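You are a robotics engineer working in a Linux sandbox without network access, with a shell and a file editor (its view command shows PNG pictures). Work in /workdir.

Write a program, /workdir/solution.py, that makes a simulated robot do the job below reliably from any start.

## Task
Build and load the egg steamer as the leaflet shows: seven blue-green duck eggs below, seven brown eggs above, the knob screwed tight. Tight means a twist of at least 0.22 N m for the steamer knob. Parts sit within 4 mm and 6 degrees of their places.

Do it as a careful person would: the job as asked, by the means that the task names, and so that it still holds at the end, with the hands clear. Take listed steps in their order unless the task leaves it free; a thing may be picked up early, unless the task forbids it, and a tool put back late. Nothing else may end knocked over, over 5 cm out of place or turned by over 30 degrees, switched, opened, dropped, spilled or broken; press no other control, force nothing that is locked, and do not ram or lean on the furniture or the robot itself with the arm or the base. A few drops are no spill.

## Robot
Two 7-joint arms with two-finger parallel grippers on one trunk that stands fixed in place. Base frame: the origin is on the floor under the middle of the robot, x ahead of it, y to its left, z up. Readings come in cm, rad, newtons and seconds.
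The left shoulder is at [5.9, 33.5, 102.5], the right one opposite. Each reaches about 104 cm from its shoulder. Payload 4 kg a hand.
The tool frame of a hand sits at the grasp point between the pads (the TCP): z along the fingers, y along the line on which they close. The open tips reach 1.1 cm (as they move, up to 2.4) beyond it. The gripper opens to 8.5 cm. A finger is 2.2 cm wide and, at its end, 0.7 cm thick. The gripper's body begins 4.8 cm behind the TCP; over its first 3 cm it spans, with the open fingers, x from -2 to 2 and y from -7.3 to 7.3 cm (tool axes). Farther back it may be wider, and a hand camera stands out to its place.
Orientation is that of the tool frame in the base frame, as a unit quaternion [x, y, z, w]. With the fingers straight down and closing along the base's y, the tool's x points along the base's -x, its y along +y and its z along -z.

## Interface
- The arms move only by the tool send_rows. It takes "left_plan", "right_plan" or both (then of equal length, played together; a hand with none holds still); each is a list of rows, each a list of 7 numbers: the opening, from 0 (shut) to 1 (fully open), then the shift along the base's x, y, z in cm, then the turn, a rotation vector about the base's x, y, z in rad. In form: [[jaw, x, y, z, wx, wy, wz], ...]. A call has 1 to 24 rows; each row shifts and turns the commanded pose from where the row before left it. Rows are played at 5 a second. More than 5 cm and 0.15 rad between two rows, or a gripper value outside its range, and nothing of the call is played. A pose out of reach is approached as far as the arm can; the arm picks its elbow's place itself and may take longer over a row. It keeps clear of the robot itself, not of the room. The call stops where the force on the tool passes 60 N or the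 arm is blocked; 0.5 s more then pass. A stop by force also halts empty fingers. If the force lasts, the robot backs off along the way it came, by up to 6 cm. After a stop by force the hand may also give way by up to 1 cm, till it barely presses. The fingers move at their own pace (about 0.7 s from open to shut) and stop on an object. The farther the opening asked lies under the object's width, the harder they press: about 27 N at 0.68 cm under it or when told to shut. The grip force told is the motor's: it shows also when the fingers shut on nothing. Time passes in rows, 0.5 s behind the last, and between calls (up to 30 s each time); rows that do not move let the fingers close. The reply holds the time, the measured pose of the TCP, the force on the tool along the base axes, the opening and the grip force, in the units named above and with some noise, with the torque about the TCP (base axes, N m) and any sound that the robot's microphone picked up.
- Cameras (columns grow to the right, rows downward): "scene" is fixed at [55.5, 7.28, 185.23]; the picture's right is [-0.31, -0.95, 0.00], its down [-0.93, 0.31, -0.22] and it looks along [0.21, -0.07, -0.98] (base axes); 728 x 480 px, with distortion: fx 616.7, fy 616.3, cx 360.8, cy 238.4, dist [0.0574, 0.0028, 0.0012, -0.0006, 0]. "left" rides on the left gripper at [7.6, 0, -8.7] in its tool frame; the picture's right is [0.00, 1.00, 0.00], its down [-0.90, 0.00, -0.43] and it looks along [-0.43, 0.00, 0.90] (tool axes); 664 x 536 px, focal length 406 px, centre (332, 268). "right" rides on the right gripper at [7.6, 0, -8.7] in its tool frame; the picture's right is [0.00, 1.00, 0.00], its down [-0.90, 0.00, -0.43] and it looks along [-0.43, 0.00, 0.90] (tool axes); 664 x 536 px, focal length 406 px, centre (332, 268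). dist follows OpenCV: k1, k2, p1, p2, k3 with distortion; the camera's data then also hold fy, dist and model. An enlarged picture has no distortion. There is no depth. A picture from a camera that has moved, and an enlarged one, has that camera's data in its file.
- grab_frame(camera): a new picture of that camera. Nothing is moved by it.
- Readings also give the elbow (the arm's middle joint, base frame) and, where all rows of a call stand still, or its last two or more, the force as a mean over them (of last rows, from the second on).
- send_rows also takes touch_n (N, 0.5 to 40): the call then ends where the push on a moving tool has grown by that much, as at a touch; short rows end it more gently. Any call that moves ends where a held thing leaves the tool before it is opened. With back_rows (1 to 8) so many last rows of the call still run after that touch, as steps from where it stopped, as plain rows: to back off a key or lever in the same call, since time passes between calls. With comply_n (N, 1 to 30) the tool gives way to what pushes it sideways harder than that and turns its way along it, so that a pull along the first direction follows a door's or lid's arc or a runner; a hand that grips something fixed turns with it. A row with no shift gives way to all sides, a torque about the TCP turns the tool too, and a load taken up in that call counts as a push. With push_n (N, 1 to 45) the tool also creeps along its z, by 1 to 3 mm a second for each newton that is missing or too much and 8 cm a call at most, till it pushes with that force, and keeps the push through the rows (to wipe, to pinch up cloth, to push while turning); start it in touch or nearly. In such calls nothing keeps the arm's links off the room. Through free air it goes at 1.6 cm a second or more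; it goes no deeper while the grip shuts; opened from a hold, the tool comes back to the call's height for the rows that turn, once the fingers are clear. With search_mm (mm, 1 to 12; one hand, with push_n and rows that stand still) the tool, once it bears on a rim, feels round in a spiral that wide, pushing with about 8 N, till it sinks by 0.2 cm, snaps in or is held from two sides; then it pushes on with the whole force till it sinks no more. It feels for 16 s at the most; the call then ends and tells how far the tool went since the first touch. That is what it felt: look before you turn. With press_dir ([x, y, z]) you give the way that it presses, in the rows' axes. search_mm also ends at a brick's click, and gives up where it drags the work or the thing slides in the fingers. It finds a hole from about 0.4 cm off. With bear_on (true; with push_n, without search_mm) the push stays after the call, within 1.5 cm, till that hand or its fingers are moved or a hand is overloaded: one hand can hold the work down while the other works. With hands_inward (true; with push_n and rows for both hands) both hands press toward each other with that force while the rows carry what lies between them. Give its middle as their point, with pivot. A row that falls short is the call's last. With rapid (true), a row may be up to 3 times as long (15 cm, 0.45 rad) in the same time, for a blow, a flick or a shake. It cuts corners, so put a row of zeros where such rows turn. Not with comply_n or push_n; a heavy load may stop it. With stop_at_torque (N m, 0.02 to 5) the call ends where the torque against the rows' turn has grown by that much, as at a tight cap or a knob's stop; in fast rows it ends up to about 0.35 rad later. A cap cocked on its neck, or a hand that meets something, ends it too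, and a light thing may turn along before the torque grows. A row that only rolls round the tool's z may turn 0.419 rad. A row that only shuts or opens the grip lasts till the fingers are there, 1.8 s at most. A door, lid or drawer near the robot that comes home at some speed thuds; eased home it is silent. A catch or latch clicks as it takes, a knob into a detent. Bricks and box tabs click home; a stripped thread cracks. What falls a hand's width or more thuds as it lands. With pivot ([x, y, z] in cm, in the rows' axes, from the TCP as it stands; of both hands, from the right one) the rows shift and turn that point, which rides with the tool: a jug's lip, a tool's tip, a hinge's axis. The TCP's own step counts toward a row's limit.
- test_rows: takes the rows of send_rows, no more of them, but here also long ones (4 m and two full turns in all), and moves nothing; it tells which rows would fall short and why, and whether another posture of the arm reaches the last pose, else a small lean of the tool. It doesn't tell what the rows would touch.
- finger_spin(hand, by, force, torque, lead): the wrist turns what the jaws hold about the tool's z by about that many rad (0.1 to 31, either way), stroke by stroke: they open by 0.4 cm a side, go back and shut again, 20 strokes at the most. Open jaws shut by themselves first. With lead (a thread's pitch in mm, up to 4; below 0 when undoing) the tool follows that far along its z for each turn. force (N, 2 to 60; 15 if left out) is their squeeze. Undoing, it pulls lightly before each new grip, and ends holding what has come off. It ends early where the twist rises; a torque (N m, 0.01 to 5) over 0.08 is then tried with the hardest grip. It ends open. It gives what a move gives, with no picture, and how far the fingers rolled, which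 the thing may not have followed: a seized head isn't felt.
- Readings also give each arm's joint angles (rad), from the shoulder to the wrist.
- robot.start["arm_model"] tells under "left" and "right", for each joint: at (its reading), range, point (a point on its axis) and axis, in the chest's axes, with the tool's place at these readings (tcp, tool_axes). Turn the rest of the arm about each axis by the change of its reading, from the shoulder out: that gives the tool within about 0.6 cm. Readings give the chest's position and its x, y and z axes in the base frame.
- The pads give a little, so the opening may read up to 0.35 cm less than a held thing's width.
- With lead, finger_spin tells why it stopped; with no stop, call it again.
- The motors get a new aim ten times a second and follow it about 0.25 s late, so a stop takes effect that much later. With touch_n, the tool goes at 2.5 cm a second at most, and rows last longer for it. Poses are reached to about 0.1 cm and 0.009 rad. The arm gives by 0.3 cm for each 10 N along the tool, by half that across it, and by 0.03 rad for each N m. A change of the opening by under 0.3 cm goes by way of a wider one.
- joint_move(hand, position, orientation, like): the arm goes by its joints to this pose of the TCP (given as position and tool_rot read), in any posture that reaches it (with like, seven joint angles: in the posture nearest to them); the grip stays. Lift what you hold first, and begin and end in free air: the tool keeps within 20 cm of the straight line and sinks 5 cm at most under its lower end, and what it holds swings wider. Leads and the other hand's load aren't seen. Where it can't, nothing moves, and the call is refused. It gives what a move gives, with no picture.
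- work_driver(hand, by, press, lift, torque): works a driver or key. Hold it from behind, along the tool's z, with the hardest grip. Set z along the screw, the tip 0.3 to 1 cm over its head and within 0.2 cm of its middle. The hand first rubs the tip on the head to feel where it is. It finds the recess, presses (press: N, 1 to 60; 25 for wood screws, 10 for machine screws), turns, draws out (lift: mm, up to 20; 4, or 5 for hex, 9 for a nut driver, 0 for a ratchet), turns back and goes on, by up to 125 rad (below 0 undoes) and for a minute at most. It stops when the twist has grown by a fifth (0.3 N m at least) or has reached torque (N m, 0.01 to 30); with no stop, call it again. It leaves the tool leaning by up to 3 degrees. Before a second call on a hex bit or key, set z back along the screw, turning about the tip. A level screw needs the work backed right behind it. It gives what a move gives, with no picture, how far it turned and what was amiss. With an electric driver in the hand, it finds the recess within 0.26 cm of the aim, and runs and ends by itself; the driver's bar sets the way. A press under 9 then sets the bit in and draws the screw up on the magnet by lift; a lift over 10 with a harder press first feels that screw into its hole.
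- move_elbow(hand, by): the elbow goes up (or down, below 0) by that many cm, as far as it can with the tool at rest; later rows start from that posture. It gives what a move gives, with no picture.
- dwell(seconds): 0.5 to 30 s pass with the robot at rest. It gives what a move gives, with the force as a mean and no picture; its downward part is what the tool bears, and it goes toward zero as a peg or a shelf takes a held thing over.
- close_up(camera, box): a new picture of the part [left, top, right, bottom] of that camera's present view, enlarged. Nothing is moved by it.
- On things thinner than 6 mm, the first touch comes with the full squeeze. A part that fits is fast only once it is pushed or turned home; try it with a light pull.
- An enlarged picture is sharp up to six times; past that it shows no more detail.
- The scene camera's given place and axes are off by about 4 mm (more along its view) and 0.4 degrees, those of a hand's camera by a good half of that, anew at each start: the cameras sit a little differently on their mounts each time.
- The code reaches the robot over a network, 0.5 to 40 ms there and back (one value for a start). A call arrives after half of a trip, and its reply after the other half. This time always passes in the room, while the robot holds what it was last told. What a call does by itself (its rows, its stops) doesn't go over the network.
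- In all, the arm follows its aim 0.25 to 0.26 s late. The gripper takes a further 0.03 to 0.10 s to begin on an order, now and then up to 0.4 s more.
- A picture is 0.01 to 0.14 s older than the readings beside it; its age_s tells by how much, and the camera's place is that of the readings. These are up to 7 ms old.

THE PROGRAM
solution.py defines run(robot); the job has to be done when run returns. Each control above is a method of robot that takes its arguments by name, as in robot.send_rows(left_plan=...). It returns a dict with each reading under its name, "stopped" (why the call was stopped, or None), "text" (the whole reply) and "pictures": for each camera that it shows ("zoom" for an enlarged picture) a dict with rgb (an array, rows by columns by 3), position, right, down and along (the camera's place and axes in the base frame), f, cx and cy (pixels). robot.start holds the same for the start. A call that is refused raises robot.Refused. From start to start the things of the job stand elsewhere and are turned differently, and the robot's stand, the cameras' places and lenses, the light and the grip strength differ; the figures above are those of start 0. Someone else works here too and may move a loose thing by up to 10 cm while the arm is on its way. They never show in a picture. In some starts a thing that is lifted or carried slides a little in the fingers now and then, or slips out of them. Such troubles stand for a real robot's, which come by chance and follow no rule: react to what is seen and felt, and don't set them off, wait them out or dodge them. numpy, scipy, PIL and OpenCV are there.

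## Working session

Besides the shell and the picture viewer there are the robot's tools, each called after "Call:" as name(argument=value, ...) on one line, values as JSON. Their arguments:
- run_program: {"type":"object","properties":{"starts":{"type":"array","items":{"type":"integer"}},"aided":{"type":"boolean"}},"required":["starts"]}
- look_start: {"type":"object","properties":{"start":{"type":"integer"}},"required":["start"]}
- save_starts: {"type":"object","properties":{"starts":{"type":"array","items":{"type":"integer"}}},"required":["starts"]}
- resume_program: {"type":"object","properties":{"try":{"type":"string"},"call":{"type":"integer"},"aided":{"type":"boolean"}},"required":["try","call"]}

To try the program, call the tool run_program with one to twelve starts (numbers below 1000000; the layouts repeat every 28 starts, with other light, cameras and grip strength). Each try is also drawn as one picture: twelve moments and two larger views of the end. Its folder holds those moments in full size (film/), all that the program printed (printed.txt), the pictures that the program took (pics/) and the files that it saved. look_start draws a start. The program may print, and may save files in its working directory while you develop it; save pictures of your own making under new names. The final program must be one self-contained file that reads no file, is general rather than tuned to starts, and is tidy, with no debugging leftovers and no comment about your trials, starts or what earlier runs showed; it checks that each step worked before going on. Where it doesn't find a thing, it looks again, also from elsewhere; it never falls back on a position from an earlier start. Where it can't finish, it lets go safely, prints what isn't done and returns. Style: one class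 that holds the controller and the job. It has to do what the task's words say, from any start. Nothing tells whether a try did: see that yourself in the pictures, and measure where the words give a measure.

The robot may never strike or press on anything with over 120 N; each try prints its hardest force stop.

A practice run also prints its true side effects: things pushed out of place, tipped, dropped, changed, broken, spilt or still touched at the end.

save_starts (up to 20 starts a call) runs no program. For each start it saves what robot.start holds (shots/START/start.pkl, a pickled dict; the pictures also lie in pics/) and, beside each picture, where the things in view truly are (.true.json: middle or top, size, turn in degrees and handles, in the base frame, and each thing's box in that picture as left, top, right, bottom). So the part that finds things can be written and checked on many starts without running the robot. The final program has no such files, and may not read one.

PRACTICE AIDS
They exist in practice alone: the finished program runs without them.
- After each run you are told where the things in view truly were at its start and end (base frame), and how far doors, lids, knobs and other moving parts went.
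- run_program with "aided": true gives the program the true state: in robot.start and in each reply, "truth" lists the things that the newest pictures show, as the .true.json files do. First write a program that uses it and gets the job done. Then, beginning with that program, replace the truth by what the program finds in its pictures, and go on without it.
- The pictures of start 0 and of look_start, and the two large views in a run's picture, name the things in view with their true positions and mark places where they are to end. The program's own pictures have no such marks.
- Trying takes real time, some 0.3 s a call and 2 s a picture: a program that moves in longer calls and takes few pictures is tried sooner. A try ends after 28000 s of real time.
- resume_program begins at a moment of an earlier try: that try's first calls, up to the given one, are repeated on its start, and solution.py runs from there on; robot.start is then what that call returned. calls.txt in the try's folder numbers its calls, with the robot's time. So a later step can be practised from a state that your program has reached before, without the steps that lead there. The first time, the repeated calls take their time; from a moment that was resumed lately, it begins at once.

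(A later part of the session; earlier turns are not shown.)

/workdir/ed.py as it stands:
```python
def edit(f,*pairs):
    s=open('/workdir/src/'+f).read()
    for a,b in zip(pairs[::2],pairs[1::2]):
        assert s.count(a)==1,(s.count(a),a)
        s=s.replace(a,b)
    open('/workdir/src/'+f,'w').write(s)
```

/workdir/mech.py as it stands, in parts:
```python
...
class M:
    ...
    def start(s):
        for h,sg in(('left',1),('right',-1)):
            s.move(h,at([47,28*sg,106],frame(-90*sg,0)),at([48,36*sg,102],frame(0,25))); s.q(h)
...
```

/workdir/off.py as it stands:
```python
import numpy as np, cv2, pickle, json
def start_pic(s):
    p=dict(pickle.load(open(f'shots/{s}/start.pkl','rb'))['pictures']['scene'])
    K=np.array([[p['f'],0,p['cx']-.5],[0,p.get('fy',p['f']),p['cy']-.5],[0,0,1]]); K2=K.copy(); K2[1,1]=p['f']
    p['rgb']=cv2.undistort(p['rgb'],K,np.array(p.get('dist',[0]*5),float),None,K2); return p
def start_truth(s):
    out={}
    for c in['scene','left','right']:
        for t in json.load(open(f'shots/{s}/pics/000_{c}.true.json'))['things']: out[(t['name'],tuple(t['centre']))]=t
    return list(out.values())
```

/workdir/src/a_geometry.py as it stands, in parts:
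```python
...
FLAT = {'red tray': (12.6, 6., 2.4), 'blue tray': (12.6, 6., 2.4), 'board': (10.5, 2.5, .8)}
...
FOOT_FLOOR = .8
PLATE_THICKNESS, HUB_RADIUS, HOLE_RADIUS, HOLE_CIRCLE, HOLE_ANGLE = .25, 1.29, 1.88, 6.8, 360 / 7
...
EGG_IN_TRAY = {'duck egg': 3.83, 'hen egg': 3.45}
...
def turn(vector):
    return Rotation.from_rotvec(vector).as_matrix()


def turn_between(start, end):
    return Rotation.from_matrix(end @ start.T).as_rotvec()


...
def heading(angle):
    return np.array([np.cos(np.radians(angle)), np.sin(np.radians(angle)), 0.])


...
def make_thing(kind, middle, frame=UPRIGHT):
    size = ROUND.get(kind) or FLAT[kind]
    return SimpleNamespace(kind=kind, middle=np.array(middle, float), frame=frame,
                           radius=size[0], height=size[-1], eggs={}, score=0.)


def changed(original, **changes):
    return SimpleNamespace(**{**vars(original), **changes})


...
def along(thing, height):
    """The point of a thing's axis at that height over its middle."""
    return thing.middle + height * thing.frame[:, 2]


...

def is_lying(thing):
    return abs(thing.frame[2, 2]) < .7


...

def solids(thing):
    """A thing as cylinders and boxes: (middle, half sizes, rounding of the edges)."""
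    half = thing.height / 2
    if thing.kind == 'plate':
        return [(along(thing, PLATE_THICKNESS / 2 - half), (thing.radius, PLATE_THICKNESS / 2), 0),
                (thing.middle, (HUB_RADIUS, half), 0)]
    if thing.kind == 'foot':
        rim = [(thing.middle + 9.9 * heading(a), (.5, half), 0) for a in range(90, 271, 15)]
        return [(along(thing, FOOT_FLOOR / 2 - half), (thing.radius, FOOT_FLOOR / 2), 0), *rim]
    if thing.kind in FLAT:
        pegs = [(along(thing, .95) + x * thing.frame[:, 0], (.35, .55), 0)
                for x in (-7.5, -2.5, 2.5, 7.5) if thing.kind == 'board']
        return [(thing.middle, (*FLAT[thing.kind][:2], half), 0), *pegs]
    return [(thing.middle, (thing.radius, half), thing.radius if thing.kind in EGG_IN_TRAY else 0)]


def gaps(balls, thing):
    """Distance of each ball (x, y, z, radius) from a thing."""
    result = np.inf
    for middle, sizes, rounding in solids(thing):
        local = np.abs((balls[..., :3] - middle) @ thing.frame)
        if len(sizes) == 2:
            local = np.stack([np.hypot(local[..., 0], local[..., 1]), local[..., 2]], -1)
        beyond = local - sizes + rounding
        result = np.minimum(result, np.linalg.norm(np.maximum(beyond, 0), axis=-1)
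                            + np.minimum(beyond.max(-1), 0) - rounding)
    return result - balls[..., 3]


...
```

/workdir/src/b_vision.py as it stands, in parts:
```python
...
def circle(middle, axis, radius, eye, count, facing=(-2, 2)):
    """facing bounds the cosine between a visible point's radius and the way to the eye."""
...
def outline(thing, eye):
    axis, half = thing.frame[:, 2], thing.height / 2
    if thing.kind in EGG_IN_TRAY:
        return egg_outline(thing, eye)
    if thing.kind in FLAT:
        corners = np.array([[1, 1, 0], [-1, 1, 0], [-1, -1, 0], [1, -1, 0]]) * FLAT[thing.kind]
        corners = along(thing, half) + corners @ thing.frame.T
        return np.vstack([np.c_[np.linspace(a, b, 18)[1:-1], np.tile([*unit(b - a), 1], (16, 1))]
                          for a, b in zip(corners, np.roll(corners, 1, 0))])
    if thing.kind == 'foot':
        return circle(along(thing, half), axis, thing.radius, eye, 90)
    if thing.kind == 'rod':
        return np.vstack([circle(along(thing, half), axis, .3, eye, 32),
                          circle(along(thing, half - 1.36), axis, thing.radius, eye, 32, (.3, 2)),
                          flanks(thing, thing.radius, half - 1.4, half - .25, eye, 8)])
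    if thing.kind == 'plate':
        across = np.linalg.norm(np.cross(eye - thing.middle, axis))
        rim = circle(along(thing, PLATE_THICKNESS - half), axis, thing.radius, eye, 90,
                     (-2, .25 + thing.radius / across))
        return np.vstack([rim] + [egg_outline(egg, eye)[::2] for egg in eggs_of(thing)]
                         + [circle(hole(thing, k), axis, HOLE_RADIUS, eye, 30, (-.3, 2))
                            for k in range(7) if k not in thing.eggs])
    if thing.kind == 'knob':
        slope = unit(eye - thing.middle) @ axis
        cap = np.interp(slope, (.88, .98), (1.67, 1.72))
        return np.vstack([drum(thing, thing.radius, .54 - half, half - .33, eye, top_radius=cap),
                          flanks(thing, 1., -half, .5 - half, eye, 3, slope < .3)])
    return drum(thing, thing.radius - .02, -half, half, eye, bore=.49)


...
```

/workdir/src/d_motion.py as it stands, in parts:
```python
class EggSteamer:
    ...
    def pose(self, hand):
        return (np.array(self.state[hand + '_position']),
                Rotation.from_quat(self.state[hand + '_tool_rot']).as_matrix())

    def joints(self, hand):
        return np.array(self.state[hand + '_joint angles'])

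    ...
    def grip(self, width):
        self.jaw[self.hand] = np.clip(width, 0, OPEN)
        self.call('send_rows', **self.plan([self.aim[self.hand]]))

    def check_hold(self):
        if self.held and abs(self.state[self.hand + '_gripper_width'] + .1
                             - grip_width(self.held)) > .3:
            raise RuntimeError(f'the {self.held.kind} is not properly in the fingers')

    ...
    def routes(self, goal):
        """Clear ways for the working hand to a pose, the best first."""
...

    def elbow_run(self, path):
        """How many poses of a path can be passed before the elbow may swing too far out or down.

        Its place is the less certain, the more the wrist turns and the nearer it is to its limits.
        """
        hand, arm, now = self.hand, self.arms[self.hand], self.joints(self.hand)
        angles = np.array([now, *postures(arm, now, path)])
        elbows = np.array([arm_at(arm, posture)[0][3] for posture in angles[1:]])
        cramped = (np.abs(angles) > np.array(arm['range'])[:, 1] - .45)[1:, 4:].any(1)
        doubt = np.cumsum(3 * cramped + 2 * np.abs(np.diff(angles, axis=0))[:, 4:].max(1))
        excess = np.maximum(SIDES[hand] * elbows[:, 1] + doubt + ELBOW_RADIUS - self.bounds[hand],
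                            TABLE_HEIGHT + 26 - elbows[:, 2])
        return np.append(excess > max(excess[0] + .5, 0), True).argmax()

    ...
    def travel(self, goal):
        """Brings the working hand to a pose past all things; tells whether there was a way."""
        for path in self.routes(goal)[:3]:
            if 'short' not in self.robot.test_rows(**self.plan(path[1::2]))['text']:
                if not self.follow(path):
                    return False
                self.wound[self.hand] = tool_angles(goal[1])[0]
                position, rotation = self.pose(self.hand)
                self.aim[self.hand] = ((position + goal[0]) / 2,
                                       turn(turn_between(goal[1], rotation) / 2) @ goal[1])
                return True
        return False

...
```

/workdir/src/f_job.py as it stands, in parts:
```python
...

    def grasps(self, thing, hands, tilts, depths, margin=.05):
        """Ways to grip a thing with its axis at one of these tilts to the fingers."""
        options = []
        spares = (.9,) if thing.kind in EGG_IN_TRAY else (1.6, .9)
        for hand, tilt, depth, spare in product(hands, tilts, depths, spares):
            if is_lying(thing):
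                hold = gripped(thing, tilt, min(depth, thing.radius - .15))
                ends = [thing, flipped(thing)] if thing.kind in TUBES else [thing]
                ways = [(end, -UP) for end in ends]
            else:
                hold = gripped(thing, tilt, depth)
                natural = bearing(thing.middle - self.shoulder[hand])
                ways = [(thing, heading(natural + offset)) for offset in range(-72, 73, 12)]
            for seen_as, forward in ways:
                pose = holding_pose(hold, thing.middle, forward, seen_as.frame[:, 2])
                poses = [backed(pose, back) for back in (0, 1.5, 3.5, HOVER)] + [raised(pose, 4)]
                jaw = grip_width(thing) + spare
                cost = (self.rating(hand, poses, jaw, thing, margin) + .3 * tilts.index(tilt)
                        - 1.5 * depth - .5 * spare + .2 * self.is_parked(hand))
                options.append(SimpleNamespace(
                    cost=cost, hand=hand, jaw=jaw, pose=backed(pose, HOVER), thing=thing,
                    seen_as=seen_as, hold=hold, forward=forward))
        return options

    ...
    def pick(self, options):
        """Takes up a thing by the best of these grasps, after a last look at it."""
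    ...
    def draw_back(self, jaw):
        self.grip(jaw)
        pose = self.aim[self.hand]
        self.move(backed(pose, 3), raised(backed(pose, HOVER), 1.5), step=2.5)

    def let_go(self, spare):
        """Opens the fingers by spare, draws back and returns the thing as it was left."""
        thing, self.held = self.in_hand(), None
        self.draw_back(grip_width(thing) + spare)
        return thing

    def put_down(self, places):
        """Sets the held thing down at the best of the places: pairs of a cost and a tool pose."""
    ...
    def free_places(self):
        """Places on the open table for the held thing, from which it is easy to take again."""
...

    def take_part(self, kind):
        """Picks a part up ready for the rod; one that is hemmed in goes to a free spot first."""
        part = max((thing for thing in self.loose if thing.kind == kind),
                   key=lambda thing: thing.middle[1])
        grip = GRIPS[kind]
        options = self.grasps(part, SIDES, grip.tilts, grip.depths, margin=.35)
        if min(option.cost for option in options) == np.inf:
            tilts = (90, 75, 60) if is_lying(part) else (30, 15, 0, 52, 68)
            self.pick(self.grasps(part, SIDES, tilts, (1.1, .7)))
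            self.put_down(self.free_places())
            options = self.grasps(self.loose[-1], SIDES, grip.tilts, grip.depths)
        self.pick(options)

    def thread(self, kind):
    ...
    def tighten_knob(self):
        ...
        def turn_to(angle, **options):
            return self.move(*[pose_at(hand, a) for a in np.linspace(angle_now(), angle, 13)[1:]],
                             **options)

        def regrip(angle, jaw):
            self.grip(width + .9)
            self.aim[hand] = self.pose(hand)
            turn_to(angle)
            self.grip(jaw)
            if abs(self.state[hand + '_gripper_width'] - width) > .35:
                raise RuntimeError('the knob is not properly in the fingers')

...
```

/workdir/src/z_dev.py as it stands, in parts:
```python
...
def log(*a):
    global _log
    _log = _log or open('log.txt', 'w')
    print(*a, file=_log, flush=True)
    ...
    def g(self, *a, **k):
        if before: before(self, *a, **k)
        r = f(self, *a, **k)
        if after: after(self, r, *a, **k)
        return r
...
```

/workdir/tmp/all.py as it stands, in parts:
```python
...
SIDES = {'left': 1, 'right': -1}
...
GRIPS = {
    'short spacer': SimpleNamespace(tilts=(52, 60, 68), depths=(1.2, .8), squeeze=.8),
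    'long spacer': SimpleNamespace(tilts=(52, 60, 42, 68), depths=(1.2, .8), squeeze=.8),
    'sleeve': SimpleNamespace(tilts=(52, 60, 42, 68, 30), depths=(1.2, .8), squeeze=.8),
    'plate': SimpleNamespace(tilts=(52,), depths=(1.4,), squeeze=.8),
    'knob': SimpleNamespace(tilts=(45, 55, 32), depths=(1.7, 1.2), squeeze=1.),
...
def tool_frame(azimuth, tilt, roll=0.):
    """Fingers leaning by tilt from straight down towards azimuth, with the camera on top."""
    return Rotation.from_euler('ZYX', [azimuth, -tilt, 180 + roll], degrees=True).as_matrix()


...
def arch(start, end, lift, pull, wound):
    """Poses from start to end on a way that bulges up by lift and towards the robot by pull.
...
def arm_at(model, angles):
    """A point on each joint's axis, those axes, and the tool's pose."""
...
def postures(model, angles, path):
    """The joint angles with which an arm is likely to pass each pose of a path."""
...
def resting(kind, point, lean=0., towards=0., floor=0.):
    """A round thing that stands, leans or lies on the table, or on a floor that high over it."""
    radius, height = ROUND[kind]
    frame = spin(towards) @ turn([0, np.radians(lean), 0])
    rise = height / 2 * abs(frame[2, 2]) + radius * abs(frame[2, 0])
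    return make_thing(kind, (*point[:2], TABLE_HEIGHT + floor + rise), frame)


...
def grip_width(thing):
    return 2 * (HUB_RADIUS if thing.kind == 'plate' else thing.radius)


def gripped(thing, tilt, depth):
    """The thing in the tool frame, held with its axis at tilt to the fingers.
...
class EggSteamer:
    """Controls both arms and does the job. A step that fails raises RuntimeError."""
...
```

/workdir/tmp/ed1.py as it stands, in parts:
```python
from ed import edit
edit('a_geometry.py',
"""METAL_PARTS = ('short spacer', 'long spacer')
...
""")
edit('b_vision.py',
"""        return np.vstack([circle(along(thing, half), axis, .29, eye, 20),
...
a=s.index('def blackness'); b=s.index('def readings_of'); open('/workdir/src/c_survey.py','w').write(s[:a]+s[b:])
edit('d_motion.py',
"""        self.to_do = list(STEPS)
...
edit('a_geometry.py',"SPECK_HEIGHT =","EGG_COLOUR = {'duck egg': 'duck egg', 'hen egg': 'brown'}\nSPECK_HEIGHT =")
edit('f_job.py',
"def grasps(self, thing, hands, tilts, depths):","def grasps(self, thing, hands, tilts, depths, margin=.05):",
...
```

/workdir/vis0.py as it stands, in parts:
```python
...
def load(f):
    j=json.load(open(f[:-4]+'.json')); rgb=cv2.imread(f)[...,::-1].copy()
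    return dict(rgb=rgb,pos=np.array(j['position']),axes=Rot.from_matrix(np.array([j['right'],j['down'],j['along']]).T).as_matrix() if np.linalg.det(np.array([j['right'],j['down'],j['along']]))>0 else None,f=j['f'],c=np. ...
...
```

View /workdir/tmp/m1.png

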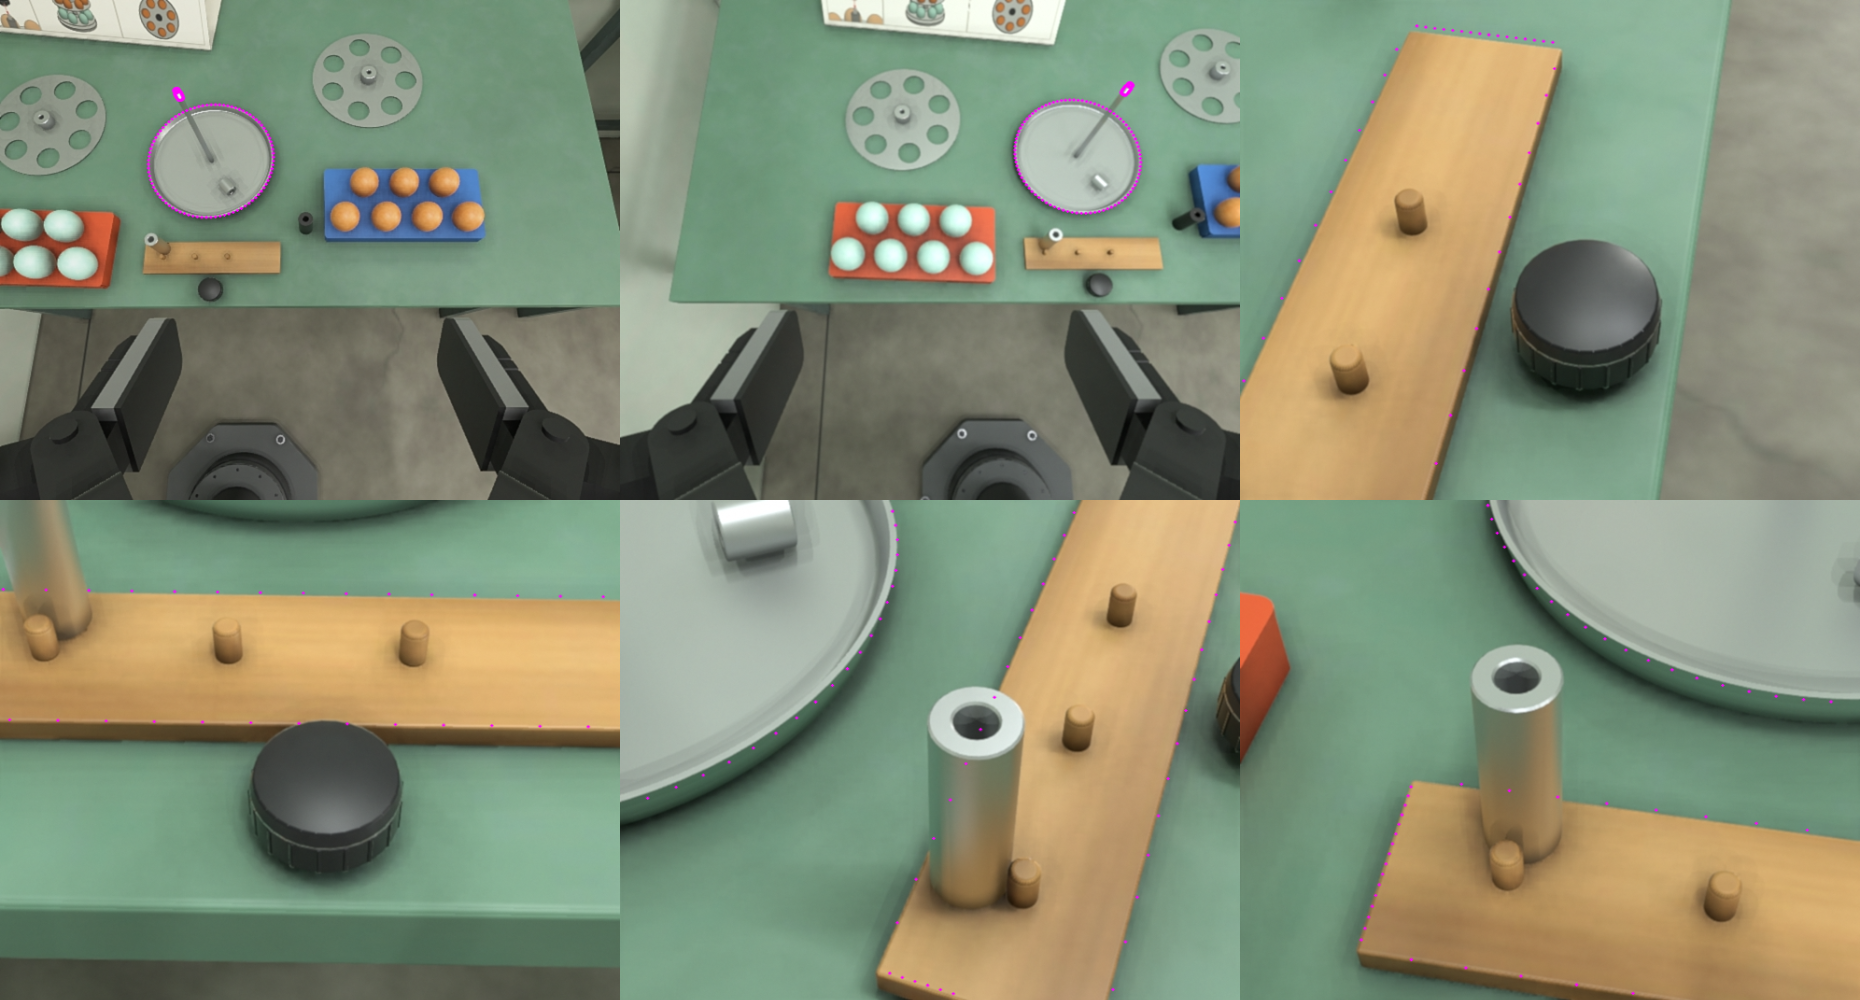

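```bash
cd /workdir; for f in $(grep -l "left the tool" runs/*/log.txt); do echo "== $f"; grep -v "^    S \|^    T \|close_up\|settled\|^survey\|view \|find \|hold " $f | grep -B3 "left the tool" | sed "s/send_ //; s/ q\[[^]]*\]//; s/ e\[[^]]*\]//; s/ T\[[^]]*\]//; s/  */ /g" | cut -c1-150 | head -12; done 2>&1 | head -90; ls runs | sed 's/_.*//' | uniq -c | tr '\n' ' '
```

```text
== runs/018_start58/log.txt
 t=144.9 l n=15 [83.74 32.86 76.81] [-37. 52. -0.] F[-0.9, -0.2, 0.8] w4.18 g0.0 {'touch_n': 4} 
 t=146.5 l n=1 [83.84 32.77 76.81] [-37. 52. -0.] F[-1.0, 0.3, -0.4] w2.48 g23.6 
 t=148.1 l n=5 [83.9 32.79 79.85] [-37. 52. -0.] F[-0.3, 0.6, -2.3] w2.44 g18.2 
 t=151.1 l n=11 [73.42 18.88 93.16] [-27. 52. -0.] F[-0.3, -2.8, 1.3] w1.77 g0.1 ['stopped in row 8 (left hand): the held thing left the tool; the com
== runs/018_start63/log.txt
 t=482.2 r n=15 [ 90.38 -30.61 76.79] [ 2. 52. -0.] F[0.5, -0.3, 0.5] w4.14 g0.0 {'touch_n': 4} 
 t=483.8 r n=1 [ 90.33 -30.6 76.94] [ 2. 52. 0.] F[0.2, -0.3, 1.6] w2.54 g33.3 
 t=485.4 r n=5 [ 90.29 -30.64 79.79] [ 2. 52. 0.] F[-0.2, -0.5, -1.1] w2.54 g33.1 
 t=488.6 r n=13 [ 72.47 -18.68 89.54] [14. 53. -0.] F[-0.2, 2.9, 1.1] w2.05 g0.0 ['stopped in row 8 (right hand): the held thing left the tool; the co
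== runs/031_start171/log.txt
 t=307.0 l n=15 [81.69 30.05 76.78] [-15. 52. -0.] F[0.5, -0.5, 0.1] w4.21 g0.1 {'touch_n': 4} 
 t=308.6 l n=1 [81.7 30.05 76.78] [-15. 52. 0.] F[-0.6, 0.2, 0.6] w2.39 g15.1 
 t=310.2 l n=5 [81.67 30.02 79.9 ] [-15. 52. 0.] F[0.4, 0.4, -1.1] w2.39 g14.7 
 t=313.3 l n=11 [72.33 16.28 89.89] [-20. 52. -0.] F[-2.3, -3.1, 2.5] w1.74 g0.0 ['stopped in row 8 (left hand): the held thing left the tool; the com
== runs/036_start203/log.txt
 t=325.6 r n=1 [ 78.11 -19.66 76.44] [-13. 52. -0.] F[0.5, -0.5, 0.5] w1.86 g30.1 
 t=327.1 r n=5 [ 78.11 -19.62 79.49] [-13. 52. -0.] F[1.0, -0.2, -0.9] w1.86 g30.1 
 t=330.7 r n=9 [67.37 -7.13 95.93] [23. 52. -0.] F[0.0, -0.1, -0.1] w1.86 g30.3 
 t=335.5 r n=6 [73.73 -4.42 95.42] [24. 53. -1.] F[-0.4, -0.3, -0.3] w1.09 g0.1 ['heard: thud', 'stopped in row 6 (right hand): the held thing left th
      1 002       1 003       1 004       1 005       1 006       1 007       1 008       1 009       1 010       1 011       1 012       7 013       4 014       4 015       4 016       4 017       8 018       1 019       1 020       4 021      10 022       3 025      12 026       4 027       1 028       2 029       2 030       6 031       4 032       1 033       1 034       8 035       9 036 
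```

```bash
cd /workdir; ./py tmp/t_drift.py 036_start207 | head -24; ./py tmp/t_drift.py 036_start205 | sed -n '1,30p' | awk 'NR%2==1'; ./lg 036_start207 "tightening" '1,26'
```

```text
036_start207
swing -0.01 -0.09 | shut -0.01 -0.18 F  -0.6  -1.0 0.9s | end  0.06  0.04 F   3.4   1.7 | open -0.10 -0.06 0.9s 
swing  0.08 -0.08 | shut  0.08 -0.11 F   0.5   0.3 0.9s | end  0.12 -0.07 F  -1.2  -2.1 | open  0.15  0.06 0.9s 
swing  0.00 -0.06 | shut -0.06 -0.17 F   1.7  -2.2 1.0s | end  0.06  0.10 F   5.2   0.2 | open  0.06  0.09 1.4s 
swing -0.08 -0.22 | shut -0.06 -0.19 F  -0.6  -0.1 1.1s | end  0.07  0.07 F   3.2   1.9 | open -0.14 -0.17 0.9s 
swing  0.04 -0.13 | shut  0.03 -0.13 F   2.1  -2.1 1.7s | end  0.08 -0.03 F   5.2  -2.4 | open  0.09 -0.04 1.4s 
swing -0.12  0.06 | shut -0.04 -0.14 F   1.5  -2.3 0.9s | end  0.07  0.08 F   3.4   0.5 | open -0.08  0.00 0.9s 
swing  0.02  0.07 | shut  0.02 -0.11 F   1.4  -2.9 1.1s | end  0.07 -0.04 F   6.2  -2.8 | open  0.07 -0.04 1.8s 
swing -0.04  0.04 | shut  0.01 -0.13 F   2.2  -2.1 1.0s | end  0.06  0.00 F   5.7  -2.1 | open  0.05 -0.01 1.3s 
swing -0.16  0.09 | shut -0.07 -0.17 F   2.2  -2.2 1.1s | end  0.05  0.11 F   7.9  -3.2 | open  0.05  0.10 1.4s 
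swing -0.25 -0.06 | shut -0.21 -0.25 F   1.1  -2.8 0.9s | end  0.03  0.23 F   3.3   2.3 | open  0.02  0.22 1.4s 
swing -0.22 -0.25 | shut -0.22 -0.25 F   1.3   0.6 0.9s | end  0.04  0.18 F  -1.7   6.7 | open  0.04  0.18 1.8s 
swing -0.31 -0.49 | shut -0.38 -0.35 F  -3.4   1.6 1.4s | end  0.00  0.39 F  -1.6   8.8 | open  0.00  0.39 1.3s 
swing -0.22 -0.85 | shut -0.36 -0.38 F  -6.3   7.3 1.0s | end  0.04  0.20 F  -0.3  12.2 | open  0.05  0.20 1.3s 
swing -0.27 -0.91 | shut -0.45 -0.47 F  -5.9   6.1 1.6s | end  0.09  0.01 F  -1.4  11.4 | open  0.09  0.02 1.4s 
036_start205
swing  0.12 -0.12 | shut -0.06 -0.01 F  -6.1  -1.0 1.0s | end -0.04 -0.02 F  -2.8   0.1 | open  0.10 -0.04 1.0s 
swing -0.02  0.02 | shut -0.03  0.01 F  -1.2  -0.4 1.0s | end -0.01 -0.04 F  -0.7   0.4 | open -0.06  0.05 0.9s 
swing -0.07  0.05 | shut -0.07 -0.05 F   0.3   0.3 1.0s | end -0.06  0.01 F  -0.1   0.7 | open -0.06 -0.01 1.0s 
swing -0.12 -0.01 | shut -0.11 -0.08 F   1.9  -0.9 1.1s | end -0.12  0.04 F  -2.3   1.7 | open -0.04 -0.06 1.1s 
swing  0.04  0.13 | shut  0.01  0.05 F  -3.1  -2.0 1.8s | end  0.03 -0.03 F  -2.5  -2.5 | open  0.02 -0.05 2.1s 
swing -0.05  0.03 | shut -0.05  0.03 F   0.2   0.1 0.9s | end -0.03 -0.04 F   0.8   3.4 | open  0.02 -0.17 1.0s 
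swing -0.07 -0.02 | shut -0.07  0.01 F   0.7   0.1 1.1s | end -0.03 -0.01 F   0.4  -1.1 | open -0.02  0.02 1.7s 
swing -0.01  0.03 | shut -0.03  0.03 F  -0.7   0.0 1.0s | end  0.00 -0.04 F   1.9   1.9 | open -0.05 -0.08 0.9s 
swing -0.12  0.16 | shut -0.03  0.10 F   3.0   0.6 1.1s | end  0.04 -0.04 F   4.8  -2.3 | open  0.04 -0.04 1.4s 
swing  0.03 -0.06 | shut -0.11 -0.04 F  -0.5   0.2 1.0s | end -0.07  0.01 F   1.7   1.0 | open -0.11 -0.03 1.0s 
swing -0.06 -0.02 | shut -0.08 -0.02 F   0.6   0.4 1.5s | end  0.04 -0.01 F   1.7   1.4 | open -0.06 -0.05 1.3s STOP
STEP tightening 20 t=1029.5 wall=1500 call=532
 t=1034.5 l n=16 [72.15 3.13 97.56] [-24. 50. -0.] F[-0.5, 0.2, 1.0] T[0.01, 0.04, 0.02] w4.97 
 view 81
 find knob score 0.82 at [76.61 0.74 92.97] d [-0.01 0.07 -0. ] turn [0. 0. 0.]
 t=1039.3 l n=15 [76.24 1.27 93.75] [-24. 50. -0.] F[-0.3, -0.4, -0.8] T[0.03, 0.01, -0.02] w4.97 touch_n: 4 
 t=1040.0 l n=1 [76.24 1.27 93.75] [-24. 50. -0.] F[-0.2, 0.2, 0.7] T[-0.02, 0.01, -0.01] w4.51 
 t=1042.6 l n=10 [76.14 0.38 93.82] [30. 50. 0.] F[0.3, 0.5, -0.4] T[0.01, -0.02, -0.01] w4.51 
 t=1043.5 l n=1 [76.14 0.29 93.92] [30. 50. 0.] F[-0.6, -1.0, -1.0] T[0.04, 0.02, -0.02] w3.51 
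 t=1047.9 l n=17 [76.58 1.31 93.9 ] [-80. 50. 0.] F[3.4, 1.7, -0.3] T[0.01, 0.02, 0.04] w3.47 stop_at_torque: 0.13 
 t=1048.8 l n=1 [76.42 1.21 93.88] [-80. 50. 0.] F[0.6, 0.4, 0.5] T[-0.04, -0.03, 0.0] w4.45 
 t=1053.2 l n=17 [76.23 0.39 93.78] [30. 50. 0.] F[-0.4, -0.3, -1.3] T[-0.01, 0.0, 0.03] w4.45 
 t=1054.1 l n=1 [76.23 0.36 93.8 ] [30. 50. 0.] F[0.5, 0.3, 0.6] T[0.03, 0.03, 0.0] w3.56 
 t=1058.4 l n=17 [76.64 1.2 93.79] [-80. 50. 0.] F[-1.2, -2.1, 1.4] T[0.01, -0.03, 0.01] w3.56 stop_at_torque: 0.13 
 t=1059.3 l n=1 [76.67 1.33 93.91] [-80. 50. 0.] F[0.1, 0.1, 0.5] T[0.03, 0.02, -0.02] w4.42 
 t=1063.5 l n=17 [76.15 0.41 93.63] [30. 50. -0.] F[0.5, 0.6, -0.6] T[-0.01, 0.0, 0.02] w4.42 
 t=1064.5 l n=1 [76.09 0.3 93.65] [30. 50. -0.] F[1.7, -2.2, -0.5] T[-0.01, 0.0, 0.02] w3.53 
 t=1068.6 l n=17 [76.58 1.37 93.61] [-80. 50. 0.] F[5.2, 0.2, 0.8] T[0.07, -0.02, 0.04] w3.47 stop_at_torque: 0.13 
 t=1070.0 l n=1 [76.58 1.36 93.63] [-80. 50. 0.] F[0.3, -0.2, 0.1] T[0.01, 0.02, 0.05] w4.51 
 t=1074.1 l n=17 [76.07 0.25 93.84] [30. 50. -0.] F[0.3, -0.7, -0.4] T[0.04, -0.03, 0.0] w4.51 
 t=1075.2 l n=1 [76.09 0.28 93.84] [30. 50. -0.] F[-0.6, -0.1, 0.3] T[0.03, -0.01, -0.02] w3.52 
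 t=1079.3 l n=17 [76.59 1.34 93.82] [-80. 50. 0.] F[3.2, 1.9, -0.1] T[0.11, -0.04, 0.01] w3.52 stop_at_torque: 0.13 
 t=1080.2 l n=1 [76.38 1.1 93.82] [-80. 50. 0.] F[-0.4, 0.4, 0.3] T[0.01, 0.0, 0.0] w4.39 
 t=1085.1 l n=17 [76.19 0.34 93.53] [30. 50. -0.] F[0.0, -0.7, -0.6] T[-0.05, -0.07, 0.01] w4.39 
 t=1086.8 l n=1 [76.18 0.34 93.63] [30. 50. -0.] F[2.1, -2.1, 0.1] T[0.05, 0.02, -0.01] w3.56 
 t=1090.8 l n=17 [76.6 1.24 93.58] [-80. 50. -0.] F[5.2, -2.4, -1.8] T[0.02, 0.1, 0.08] w3.56 stop_at_torque: 0.13 
 t=1092.2 l n=1 [76.61 1.23 93.61] [-80. 50. -0.] F[0.1, 0.0, 0.1] T[0.0, 0.02, -0.04] w4.41 
```

```bash
cd /workdir; ./tr 036_start200 34 12 250 | grep -v "view\|settled\|find\|hold\|n=1 " | sed 's/ F\[[^]]*\]//; s/ T\[[^]]*\]//' | cut -c1-200; python3 - <<'E'
import pickle
s=pickle.load(open('/workdir/shots/0/start.pkl','rb'))
print(s['arm_model']['left']['range'])
E
```

```text
 t=322.0 move_ l n=0 [70.31 10.76 82.51] [-20. 53. 1.] w3.29 q[ 0.2 0.9 -0.1 1.9 -0.1 -0.5 0.2] e[ 37. 26. 130.] hand: left, by: 25 [left hand out of reach, approached as far as the arm can: row 1]
 t=325.6 l n=15 [37.95 42.77 98.12] [-0. -0. -0.] w3.29 q[-0.1 0.1 0.2 1.9 -0. 1.1 0.4] e[ 12. 34. 144.] 
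STEP plate 1 t=325.6 wall=485 call=155
 t=330.0 l n=14 [76.92 33.62 80.56] [ 0. 52. 0.] w4.19 q[-0.2 0.9 -0.3 1.8 -0.3 -0.5 0.4] e[ 39. 40. 127.] 
 t=334.9 l n=15 [81.55 33.57 76.85] [ 0. 52. 0.] w4.19 q[-0.2 1.1 -0.3 1.6 -0.3 -0.4 0.5] e[ 42. 40. 123.] touch_n: 4 
 t=338.1 l n=5 [81.52 33.7 79.83] [-0. 52. 0.] w2.39 q[-0.2 1. -0.3 1.6 -0.3 -0.4 0.5] e[ 41. 39. 125.] 
 t=342.2 l n=11 [60.48 14.42 96.18] [-20. 52. 1.] w2.39 q[ 0. 0.4 -0.4 2.2 -0.4 -0.3 0.5] e[ 23. 33. 141.] 
 t=347.2 l n=9 [74.93 9.3 95.66] [-20. 52. 1.] w2.39 q[ 0.3 0.7 -0.1 1.7 -0.5 -0.1 0.5] e[ 31. 27. 136.] 
 t=349.4 l n=16 [75.08 9.25 94.24] [-20. 52. 1.] w2.39 q[ 0.2 0.7 -0.1 1.7 -0.5 -0.1 0.5] e[ 32. 27. 135.] touch_n: 2.5 [STOP 8 e ]
 t=360.3 l n=3 [75.14 9.27 86.29] [-19. 52. 0.] w2.39 q[ 0.2 0.8 -0.3 1.7 -0.4 -0.3 0.5] e[ 37. 28. 131.] push_n: 4, search_mm: 3, press_dir: [0, 0, -1] [the left tool went since the first touch: [0.1
 t=363.6 l n=10 [75.16 9.28 80.23] [-19. 51. -0.] w2.39 q[ 0.1 1. -0.3 1.7 -0.3 -0.4 0.5] e[ 41. 29. 126.] touch_n: 7, comply_n: 1.2 
 t=365.5 l n=9 [75.15 9.26 79.86] [-20. 52. 0.] w2.39 q[ 0.1 1. -0.3 1.7 -0.3 -0.4 0.5] e[ 41. 29. 126.] touch_n: 3.5 [STOP 7 e ]
 t=368.6 l n=6 [70.72 10.93 85.01] [-20. 52. 0.] w3.95 q[ 0.1 0.8 -0.3 1.9 -0.3 -0.5 0.5] e[ 36. 30. 131.] 
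 t=368.6 grab_frame scene
STEP duck egg 2 t=368.6 wall=547 call=176
 t=377.0 l n=12 [55.3 24. 84.02] [53. 35. -0.] w5.56 q[ 0.5 0.7 -0. 1.8 -2.2 -0.8 0.9] e[ 29. 20. 135.] 
 t=381.8 l n=15 [57.37 26.82 78.89] [53. 35. -0.] w5.56 q[ 0.5 0.8 0.1 1.8 -2.1 -0.7 0.9] e[ 33. 19. 132.] touch_n: 4 
 t=384.3 l n=5 [57.35 26.72 82.01] [53. 35. -0.] w4.69 q[ 0.5 0.7 0. 1.8 -2.2 -0.7 1. ] e[ 31. 20. 134.] 
 t=389.8 l n=18 [67.24 19.4 87.69] [-51. 35. -0.] w4.69 q[-0.6 1.4 -1.7 1.6 -1.7 -1.1 3.1] e[ 38. 59. 109.] [left hand out of reach, approached as far as the arm can: row 15 (row 15: joint 7 at its en
TROUBLE RuntimeError: the left hand did not get where it was sent last fit duck egg [57.63 27.23 77.83] 0.99 [do_job, do_step, load_egg, go_to_best, travel, follow, move]
 t=391.6 l n=6 [67.15 19.39 91.81] [-51. 35. -0.] w4.69 q[-0.6 1.4 -1.8 1.6 -1.7 -1.2 3.1] e[ 39. 58. 109.] 
 t=395.5 move_ l n=0 [67.14 19.39 91.8 ] [-51. 35. -0.] w4.69 q[-0.6 1.4 -1.8 1.6 -1.7 -1.2 3.1] e[ 39. 58. 109.] hand: left, by: 25 [left hand out of reach, approached as far as the arm can: row 1]
 t=396.7 l n=3 [66.39 19.9 92.74] [-44. 35. -0.] w4.69 q[-0.6 1.4 -1.8 1.6 -1.6 -1.2 2.9] e[ 38. 59. 111.] 
 t=398.7 move_ l n=0 [66.39 19.89 92.75] [-44. 35. -0.] w4.69 q[-0.6 1. -1.3 1.6 -2.1 -0.7 3.1] e[ 33. 55. 126.] hand: left, by: 25 [left hand out of reach, approached as far as the arm can: row 1]
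 t=402.4 l n=15 [57.23 26.58 82.16] [53. 35. -0.] w4.69 q[ 0.6 0.7 0.2 1.8 -2.3 -0.6 1. ] e[ 29. 17. 133.] 
 t=406.0 l n=14 [57.2 26.81 78.96] [53. 35. -0.] w4.69 q[ 0.6 0.8 0.2 1.8 -2.2 -0.6 1. ] e[ 31. 16. 132.] touch_n: 3 [STOP 14 e]
 t=408.7 l n=6 [55.27 24.01 85.42] [53. 35. -0.] w5.57 q[ 0.6 0.7 0.1 1.8 -2.3 -0.8 1. ] e[ 27. 18. 135.] 
 t=411.4 l n=6 [53.65 22.24 88.63] [53. 35. -0.] w6.37 q[ 0.7 0.6 0.1 1.8 -2.4 -0.8 1.1] e[ 25. 19. 137.] 
 t=412.8 move_ l n=0 [53.66 22.26 88.6 ] [53. 35. -0.] w6.37 q[ 0.7 0.6 0.1 1.8 -2.4 -0.8 1.1] e[ 25. 19. 137.] hand: left, by: 25 [left hand out of reach, approached as far as the arm can: row 1]
 t=416.1 l n=10 [39.12 41.57 97.41] [4. 2. 0.] w6.37 q[-1.1 0.3 -1. 1.9 -2.9 -1. 3. ] e[ 10. 43. 143.] 
[[-3.05433, 3.05433], [-2.19911, 2.19911], [-3.05433, 3.05433], [0.03491, 2.53073], [-3.05433, 3.05433], [-2.04204, 2.04204], [-3.05433, 3.05433]]
```

```bash
cd /workdir; cat > tmp/t_q.py <<'E'
from lib import *
import re
s=pickle.load(open(glob.glob('runs/036_start200/state_2_*')[0],'rb'))
arm=s['arms']['left']
q=np.array([.5,.7,0,1.8,-2.2,-.7,1.]); st=(np.array([57.35,26.72,82.01]),tool_frame(53,35))
q=list(postures(arm,q,[st]*3))[-1]; print(q)
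for lift,pull in ((3,0),(6,0),(6,7),(10,0),(10,7)):
  for az in (-60,-70):
    path=arch(st,(np.array([67.3,19.4,87.5]),tool_frame(az,35)),lift,pull,53)
    Q=np.array(list(postures(arm,q,path))); print(lift,pull,az,Q[11],Q[-1],arm_at(arm,Q[-1])[0][3])
# how often are joints near their ends in the logs
for d in sorted(glob.glob('runs/03[156]_*')):
    t=open(d+'/log.txt').read()
    Q=np.array([np.array(m.split(),float) for m in re.findall(r' q\[(.*?)\]',t)])
    print(d[5:],np.abs(Q).max(0),(np.abs(Q[:,4])>2).sum())
E
./py tmp/t_q.py
```

```text
[ 0.5   0.74  0.05  1.83 -2.17 -0.71  0.96]
3 0 -60 [ 0.24  0.53  0.02  2.   -1.63 -0.08  1.49] [ 0.03  0.75  0.11  1.54 -0.94  0.79  1.75] [ 34.63  32.69 133.3 ]
3 0 -70 [ 0.23  0.53  0.07  2.   -1.49  0.01  1.44] [-0.    0.8   0.1   1.42 -0.85  0.93  1.82] [ 36.21  33.66 131.75]
6 0 -60 [ 0.05  0.49 -0.24  1.96 -1.98 -0.23  1.89] [-0.63  1.16 -1.28  1.51 -2.24 -0.76  3.54] [ 36.54  56.3  119.66]
6 0 -70 [-0.05  0.5  -0.33  1.96 -1.99 -0.2   2.01] [-0.62  1.26 -1.38  1.39 -2.27 -0.93  3.78] [ 37.87  56.87 116.12]
6 7 -60 [ 0.3   0.36  0.04  2.18 -1.61 -0.11  1.43] [ 0.04  0.75  0.13  1.54 -0.95  0.8   1.76] [ 34.65  32.39 133.29]
6 7 -70 [ 0.28  0.35  0.07  2.18 -1.46 -0.02  1.4 ] [-0.01  0.8   0.09  1.42 -0.85  0.93  1.82] [ 36.21  33.72 131.75]
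10 0 -60 [-0.06  0.43 -0.39  1.9  -2.25 -0.34  2.18] [-0.61  1.12 -1.21  1.51 -2.34 -0.71  3.61] [ 36.22  55.3  121.46]
10 0 -70 [-0.17  0.45 -0.49  1.9  -2.28 -0.32  2.32] [-0.61  1.21 -1.3   1.39 -2.36 -0.88  3.84] [ 37.56  56.14 117.96]
10 7 -60 [ 0.06  0.29 -0.26  2.11 -2.18 -0.25  2.03] [-0.61  1.13 -1.22  1.51 -2.32 -0.72  3.59] [ 36.28  55.52 121.1 ]
10 7 -70 [-0.07  0.3  -0.37  2.12 -2.22 -0.21  2.18] [-0.61  1.22 -1.33  1.39 -2.33 -0.9   3.82] [ 37.66  56.39 117.37]
031_start168 [1.4 1.7 1.8 2.2 3.1 1.7 2.9] 7
031_start169 [1.5 1.5 1.8 2.3 2.5 1.8 3.1] 2
031_start170 [1.4 1.4 1.9 2.3 3.1 1.9 3.1] 6
031_start171 [1.7 1.4 1.8 2.3 3.  2.  3.1] 5
031_start173 [2.4 1.5 2.3 2.3 2.5 1.8 3.1] 3
031_start174 [1.7 1.6 1.8 2.2 2.9 1.9 3. ] 4
035_start197 [1.3 1.4 1.2 2.4 1.9 1.6 3. ] 0
035_start200 [2.2 1.4 2.8 2.4 1.7 1.6 3.1] 0
035_start203 [2.8 1.1 2.8 2.4 2.9 1.6 3. ] 8
035_start204 [1.3 1.5 1.7 2.4 3.1 1.5 3.1] 4
035_start205 [1.6 1.4 1.1 2.3 2.3 1.7 3.1] 3
035_start206 [1.6 1.3 1.5 2.3 3.  2.  3.1] 9
035_start207 [2.4 1.5 2.2 2.2 2.8 1.5 3. ] 2
035_start208 [2.2 1.4 2.2 2.2 2.7 2.  3.1] 3
036_start197 [1.4 1.4 1.3 2.4 3.1 1.6 3.1] 2
036_start200 [2.4 1.5 3.  2.4 2.9 1.7 3.1] 30
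036_start203 [3.  1.5 2.9 2.4 3.1 1.6 3.1] 15
036_start204 [1.8 1.5 1.7 2.4 3.1 1.5 3.1] 6
036_start205 [1.6 1.4 1.6 2.3 3.  1.9 3.1] 7
036_start206 [2.6 1.5 2.5 2.3 3.1 2.  3.1] 25
036_start207 [2.6 1.5 2.5 2.2 3.  1.7 3. ] 2
036_start208 [2.2 1.4 2.4 2.3 2.8 2.  3.1] 17
036_start209 [1.7 1.4 1.6 2.4 3.1 1.8 3.1] 15
```

```bash
cd /workdir; cp -r src src_036; cat ed.py; cat > tmp/e37.py <<'E'
from ed import edit
edit('a_geometry.py',
'''                           radius=size[0], height=size[-1], eggs={}, score=0.)
''','''                           radius=size[0], height=size[-1], eggs={}, endwise=False, score=0.)
''',
'''def is_lying(thing):
''','''def endwise(tube):
    """A lying tube as the upright drum that it is to fingers on its two ends, and back again."""
    return changed(tube, radius=tube.height / 2, height=2 * tube.radius,
                   frame=-tube.frame[:, ::-1], endwise=not tube.endwise)


def is_lying(thing):
''',
'''def solids(thing):
    """A thing as cylinders and boxes: (middle, half sizes, rounding of the edges)."""
    half = thing.height / 2
    if thing.kind == 'plate':
        return [(along(thing, PLATE_THICKNESS / 2 - half), (thing.radius, PLATE_THICKNESS / 2), 0),
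                (thing.middle, (HUB_RADIUS, half), 0)]
    if thing.kind == 'foot':
        rim = [(thing.middle + 9.9 * heading(a), (.5, half), 0) for a in range(90, 271, 15)]
        return [(along(thing, FOOT_FLOOR / 2 - half), (thing.radius, FOOT_FLOOR / 2), 0), *rim]
    if thing.kind in FLAT:
        pegs = [(along(thing, .95) + x * thing.frame[:, 0], (.35, .55), 0)
                for x in (-7.5, -2.5, 2.5, 7.5) if thing.kind == 'board']
        return [(thing.middle, (*FLAT[thing.kind][:2], half), 0), *pegs]
    return [(thing.middle, (thing.radius, half), thing.radius if thing.kind in EGG_IN_TRAY else 0)]
''','''def solid(middle, *half_sizes, rounding=0., ring=0.):
    """A box, or with two sizes a cylinder; with ring, that section swept round such a circle."""
    return middle, half_sizes, rounding, ring


def solids(thing):
    """The solids that a thing is made of."""
    half = thing.height / 2
    if thing.kind == 'plate':
        return [solid(along(thing, PLATE_THICKNESS / 2 - half), thing.radius, PLATE_THICKNESS / 2),
                solid(thing.middle, HUB_RADIUS, half)]
    if thing.kind == 'foot':
        return [solid(along(thing, FOOT_FLOOR / 2 - half), thing.radius, FOOT_FLOOR / 2),
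                solid(thing.middle, .35, half, ring=thing.radius - .2)]
    if thing.kind in FLAT:
        pegs = [solid(along(thing, .95) + x * thing.frame[:, 0], .35, .55)
                for x in (-7.5, -2.5, 2.5, 7.5) if thing.kind == 'board']
        return [solid(thing.middle, *FLAT[thing.kind][:2], half), *pegs]
    rounding = thing.radius if thing.kind in EGG_IN_TRAY else 0
    return [solid(thing.middle, thing.radius, half, rounding=rounding)]
''',
'''    for middle, sizes, rounding in solids(thing):
        local = np.abs((balls[..., :3] - middle) @ thing.frame)
        if len(sizes) == 2:
            local = np.stack([np.hypot(local[..., 0], local[..., 1]), local[..., 2]], -1)
        beyond = local - sizes + rounding
''','''    for middle, sizes, rounding, ring in solids(thing):
        local = (balls[..., :3] - middle) @ thing.frame
        if len(sizes) == 2:
            local = np.stack([np.hypot(local[..., 0], local[..., 1]) - ring, local[..., 2]], -1)
        beyond = np.abs(local) - sizes + rounding
''')
edit('b_vision.py',
'''    axis, half = thing.frame[:, 2], thing.height / 2
    if thing.kind in EGG_IN_TRAY:
''','''    axis, half = thing.frame[:, 2], thing.height / 2
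    if thing.endwise:
        return outline(endwise(thing), eye)
    if thing.kind in EGG_IN_TRAY:
''')
edit('d_motion.py',
'''    def check_hold(self):
''','''    def correct_aim(self):
        """In free air: takes half of the hand's offset from its aim to be a lasting one."""
        (position, rotation), aim = self.pose(self.hand), self.aim[self.hand]
        self.aim[self.hand] = ((position + aim[0]) / 2,
                               turn(turn_between(aim[1], rotation) / 2) @ aim[1])

    def check_hold(self):
''',
'''    def elbow_run(self, path):
''','''    def overruns(self, path):
        """Whether a path is likely to take a joint to its end."""
        arm = self.arms[self.hand]
        angles = list(postures(arm, self.joints(self.hand), path))
        return (np.abs(angles) > np.array(arm['range'])[:, 1]).any()

    def elbow_run(self, path):
''',
'''        for path in self.routes(goal)[:3]:
''','''        for path in sorted(self.routes(goal)[:5], key=self.overruns)[:3]:
''',
'''                position, rotation = self.pose(self.hand)
                self.aim[self.hand] = ((position + goal[0]) / 2,
                                       turn(turn_between(goal[1], rotation) / 2) @ goal[1])
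''','''                self.correct_aim()
''')
edit('f_job.py',
'''            self.grip(width + .9)
            self.aim[hand] = self.pose(hand)
            turn_to(angle)
''','''            self.grip(width + .9)
            turn_to(angle)
            self.correct_aim()
''')
E
./py tmp/e37.py; ./mk
```

```text
def edit(f,*pairs):
    s=open('/workdir/src/'+f).read()
    for a,b in zip(pairs[::2],pairs[1::2]):
        assert s.count(a)==1,(s.count(a),a)
        s=s.replace(a,b)
    open('/workdir/src/'+f,'w').write(s)
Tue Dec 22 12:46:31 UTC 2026
```

```bash
cd /workdir; cat > tmp/e38.py <<'E'
from ed import edit
edit('f_job.py',
'''    def grasps(self, thing, hands, tilts, depths, margin=.05):
        """Ways to grip a thing with its axis at one of these tilts to the fingers."""
        options = []
        spares = (.9,) if thing.kind in EGG_IN_TRAY else (1.6, .9)
        for hand, tilt, depth, spare in product(hands, tilts, depths, spares):
            if is_lying(thing):
''','''    def grasps(self, thing, hands, tilts, depths, margin=.05, by_ends=False):
        """Ways to grip a thing with its axis at one of these tilts to the fingers."""
        options = []
        spares = (.9,) if thing.kind in EGG_IN_TRAY else (1.6, .9)
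        for hand, tilt, depth, spare in product(hands, tilts, depths, spares):
            if by_ends:
                hold = gripped(endwise(thing), tilt, depth)
                ways = [(endwise(thing), side * thing.frame[:, 1]) for side in (1, -1)]
            elif is_lying(thing):
''',
'''                jaw = grip_width(thing) + spare
                cost = (self.rating''','''                jaw = grip_width(seen_as) + spare
                cost = (self.rating''',
'''        self.draw_back(grip_width(thing) + spare)
        return thing
''','''        self.draw_back(grip_width(thing) + spare)
        return endwise(thing) if thing.endwise else thing
''',
'''    def take_part(self, kind):
''','''    def move_aside(self, part):
        """Takes a part to a free spot by whatever grasp there is, and returns it as it was left."""
        if is_lying(part):
            self.pick(self.grasps(part, SIDES, (90, 75, 60), (1.1, .7))
                      + self.grasps(part, SIDES, (0, 20, 35), (1.1, 1.7, .5), by_ends=True))
        else:
            self.pick(self.grasps(part, SIDES, (30, 15, 0, 52, 68), (1.1, .7)))
        self.put_down(self.free_places())
        return self.loose[-1]

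    def take_part(self, kind):
''',
'''        grip = GRIPS[kind]
        options = self.grasps(part, SIDES, grip.tilts, grip.depths, margin=.35)
        if min(option.cost for option in options) == np.inf:
            tilts = (90, 75, 60) if is_lying(part) else (30, 15, 0, 52, 68)
            self.pick(self.grasps(part, SIDES, tilts, (1.1, .7)))
            self.put_down(self.free_places())
            options = self.grasps(self.loose[-1], SIDES, grip.tilts, grip.depths)
        self.pick(options)
''','''        grip = GRIPS[kind]
        options = self.grasps(part, SIDES, grip.tilts, grip.depths, margin=.35)
        for _ in range(2):
            if min(option.cost for option in options) == np.inf:
                part = self.move_aside(part)
                options = self.grasps(part, SIDES, grip.tilts, grip.depths)
        self.pick(options)
''')
E
./py tmp/e38.py; cat >> lib.py <<'E'
def fresh(t):
    if t is not None and not hasattr(t,'endwise'): t.endwise=False
    return t
def load_job(run,k):
    job=EggSteamer.__new__(EggSteamer); vars(job).update(pickle.load(open(sorted(glob.glob(f'runs/{run}/state_{k}_*'))[0],'rb')))
    for t in job.loose+job.stack: fresh(t)
    return job
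_lv=load_view
def load_view(run,n):
    d=_lv(run,n)
    for t in d.loose+d.stack+[d.held]: fresh(t)
    return d
E
cat > tmp/t_dish.py <<'E'
from lib import *
job=load_job('036_start203',0)
base=[t for t in job.loose if t.kind!='short spacer']; foot=job.stack[0]
def best(o): return min(x.cost for x in o)
t0=time.time()
for r in (2,4,6.5,8.85):
    row=''
    for a in range(0,360,45):
        for rel in ((0,45,90,None) if r<8 else (90,60,0,None)):
            rr=r if r<8 or rel in (90,None) else r-.35 if rel==60 else r-.15
            p=resting('short spacer',foot.middle+rr*heading(a),0 if rel is None else 90,a+(rel or 0),.8)
            job.loose=base+[p]; g=GRIPS[p.kind]
            if best(job.grasps(p,SIDES,g.tilts,g.depths,.35))<np.inf: c='D'
            elif rel is None: c='s' if best(job.grasps(p,SIDES,(30,15,0,52,68),(1.1,.7)))<np.inf else '-'
            else:
                s=best(job.grasps(p,SIDES,(90,75,60),(1.1,.7))); e=best(job.grasps(p,SIDES,(0,20,35),(1.1,1.7,.5),by_ends=True))
                c='-' if min(s,e)==np.inf else 's' if s<e else 'e'
            row+=c
        row+=' '
    print(r,row,round(time.time()-t0))
E
./py tmp/t_dish.py
```

```text
2 ---D -D-D DDeD DDeD DDeD DDeD DeeD -e-D  10
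4 ---D e-DD DDDD DDDD DDDD DDDD DeDD e-DD  21
6.5 ---D e-DD DDeD DDDD DDDD DDeD DeDD e-DD  32
8.85 ---s s-es eses eees eees eees eees s-es  58
```

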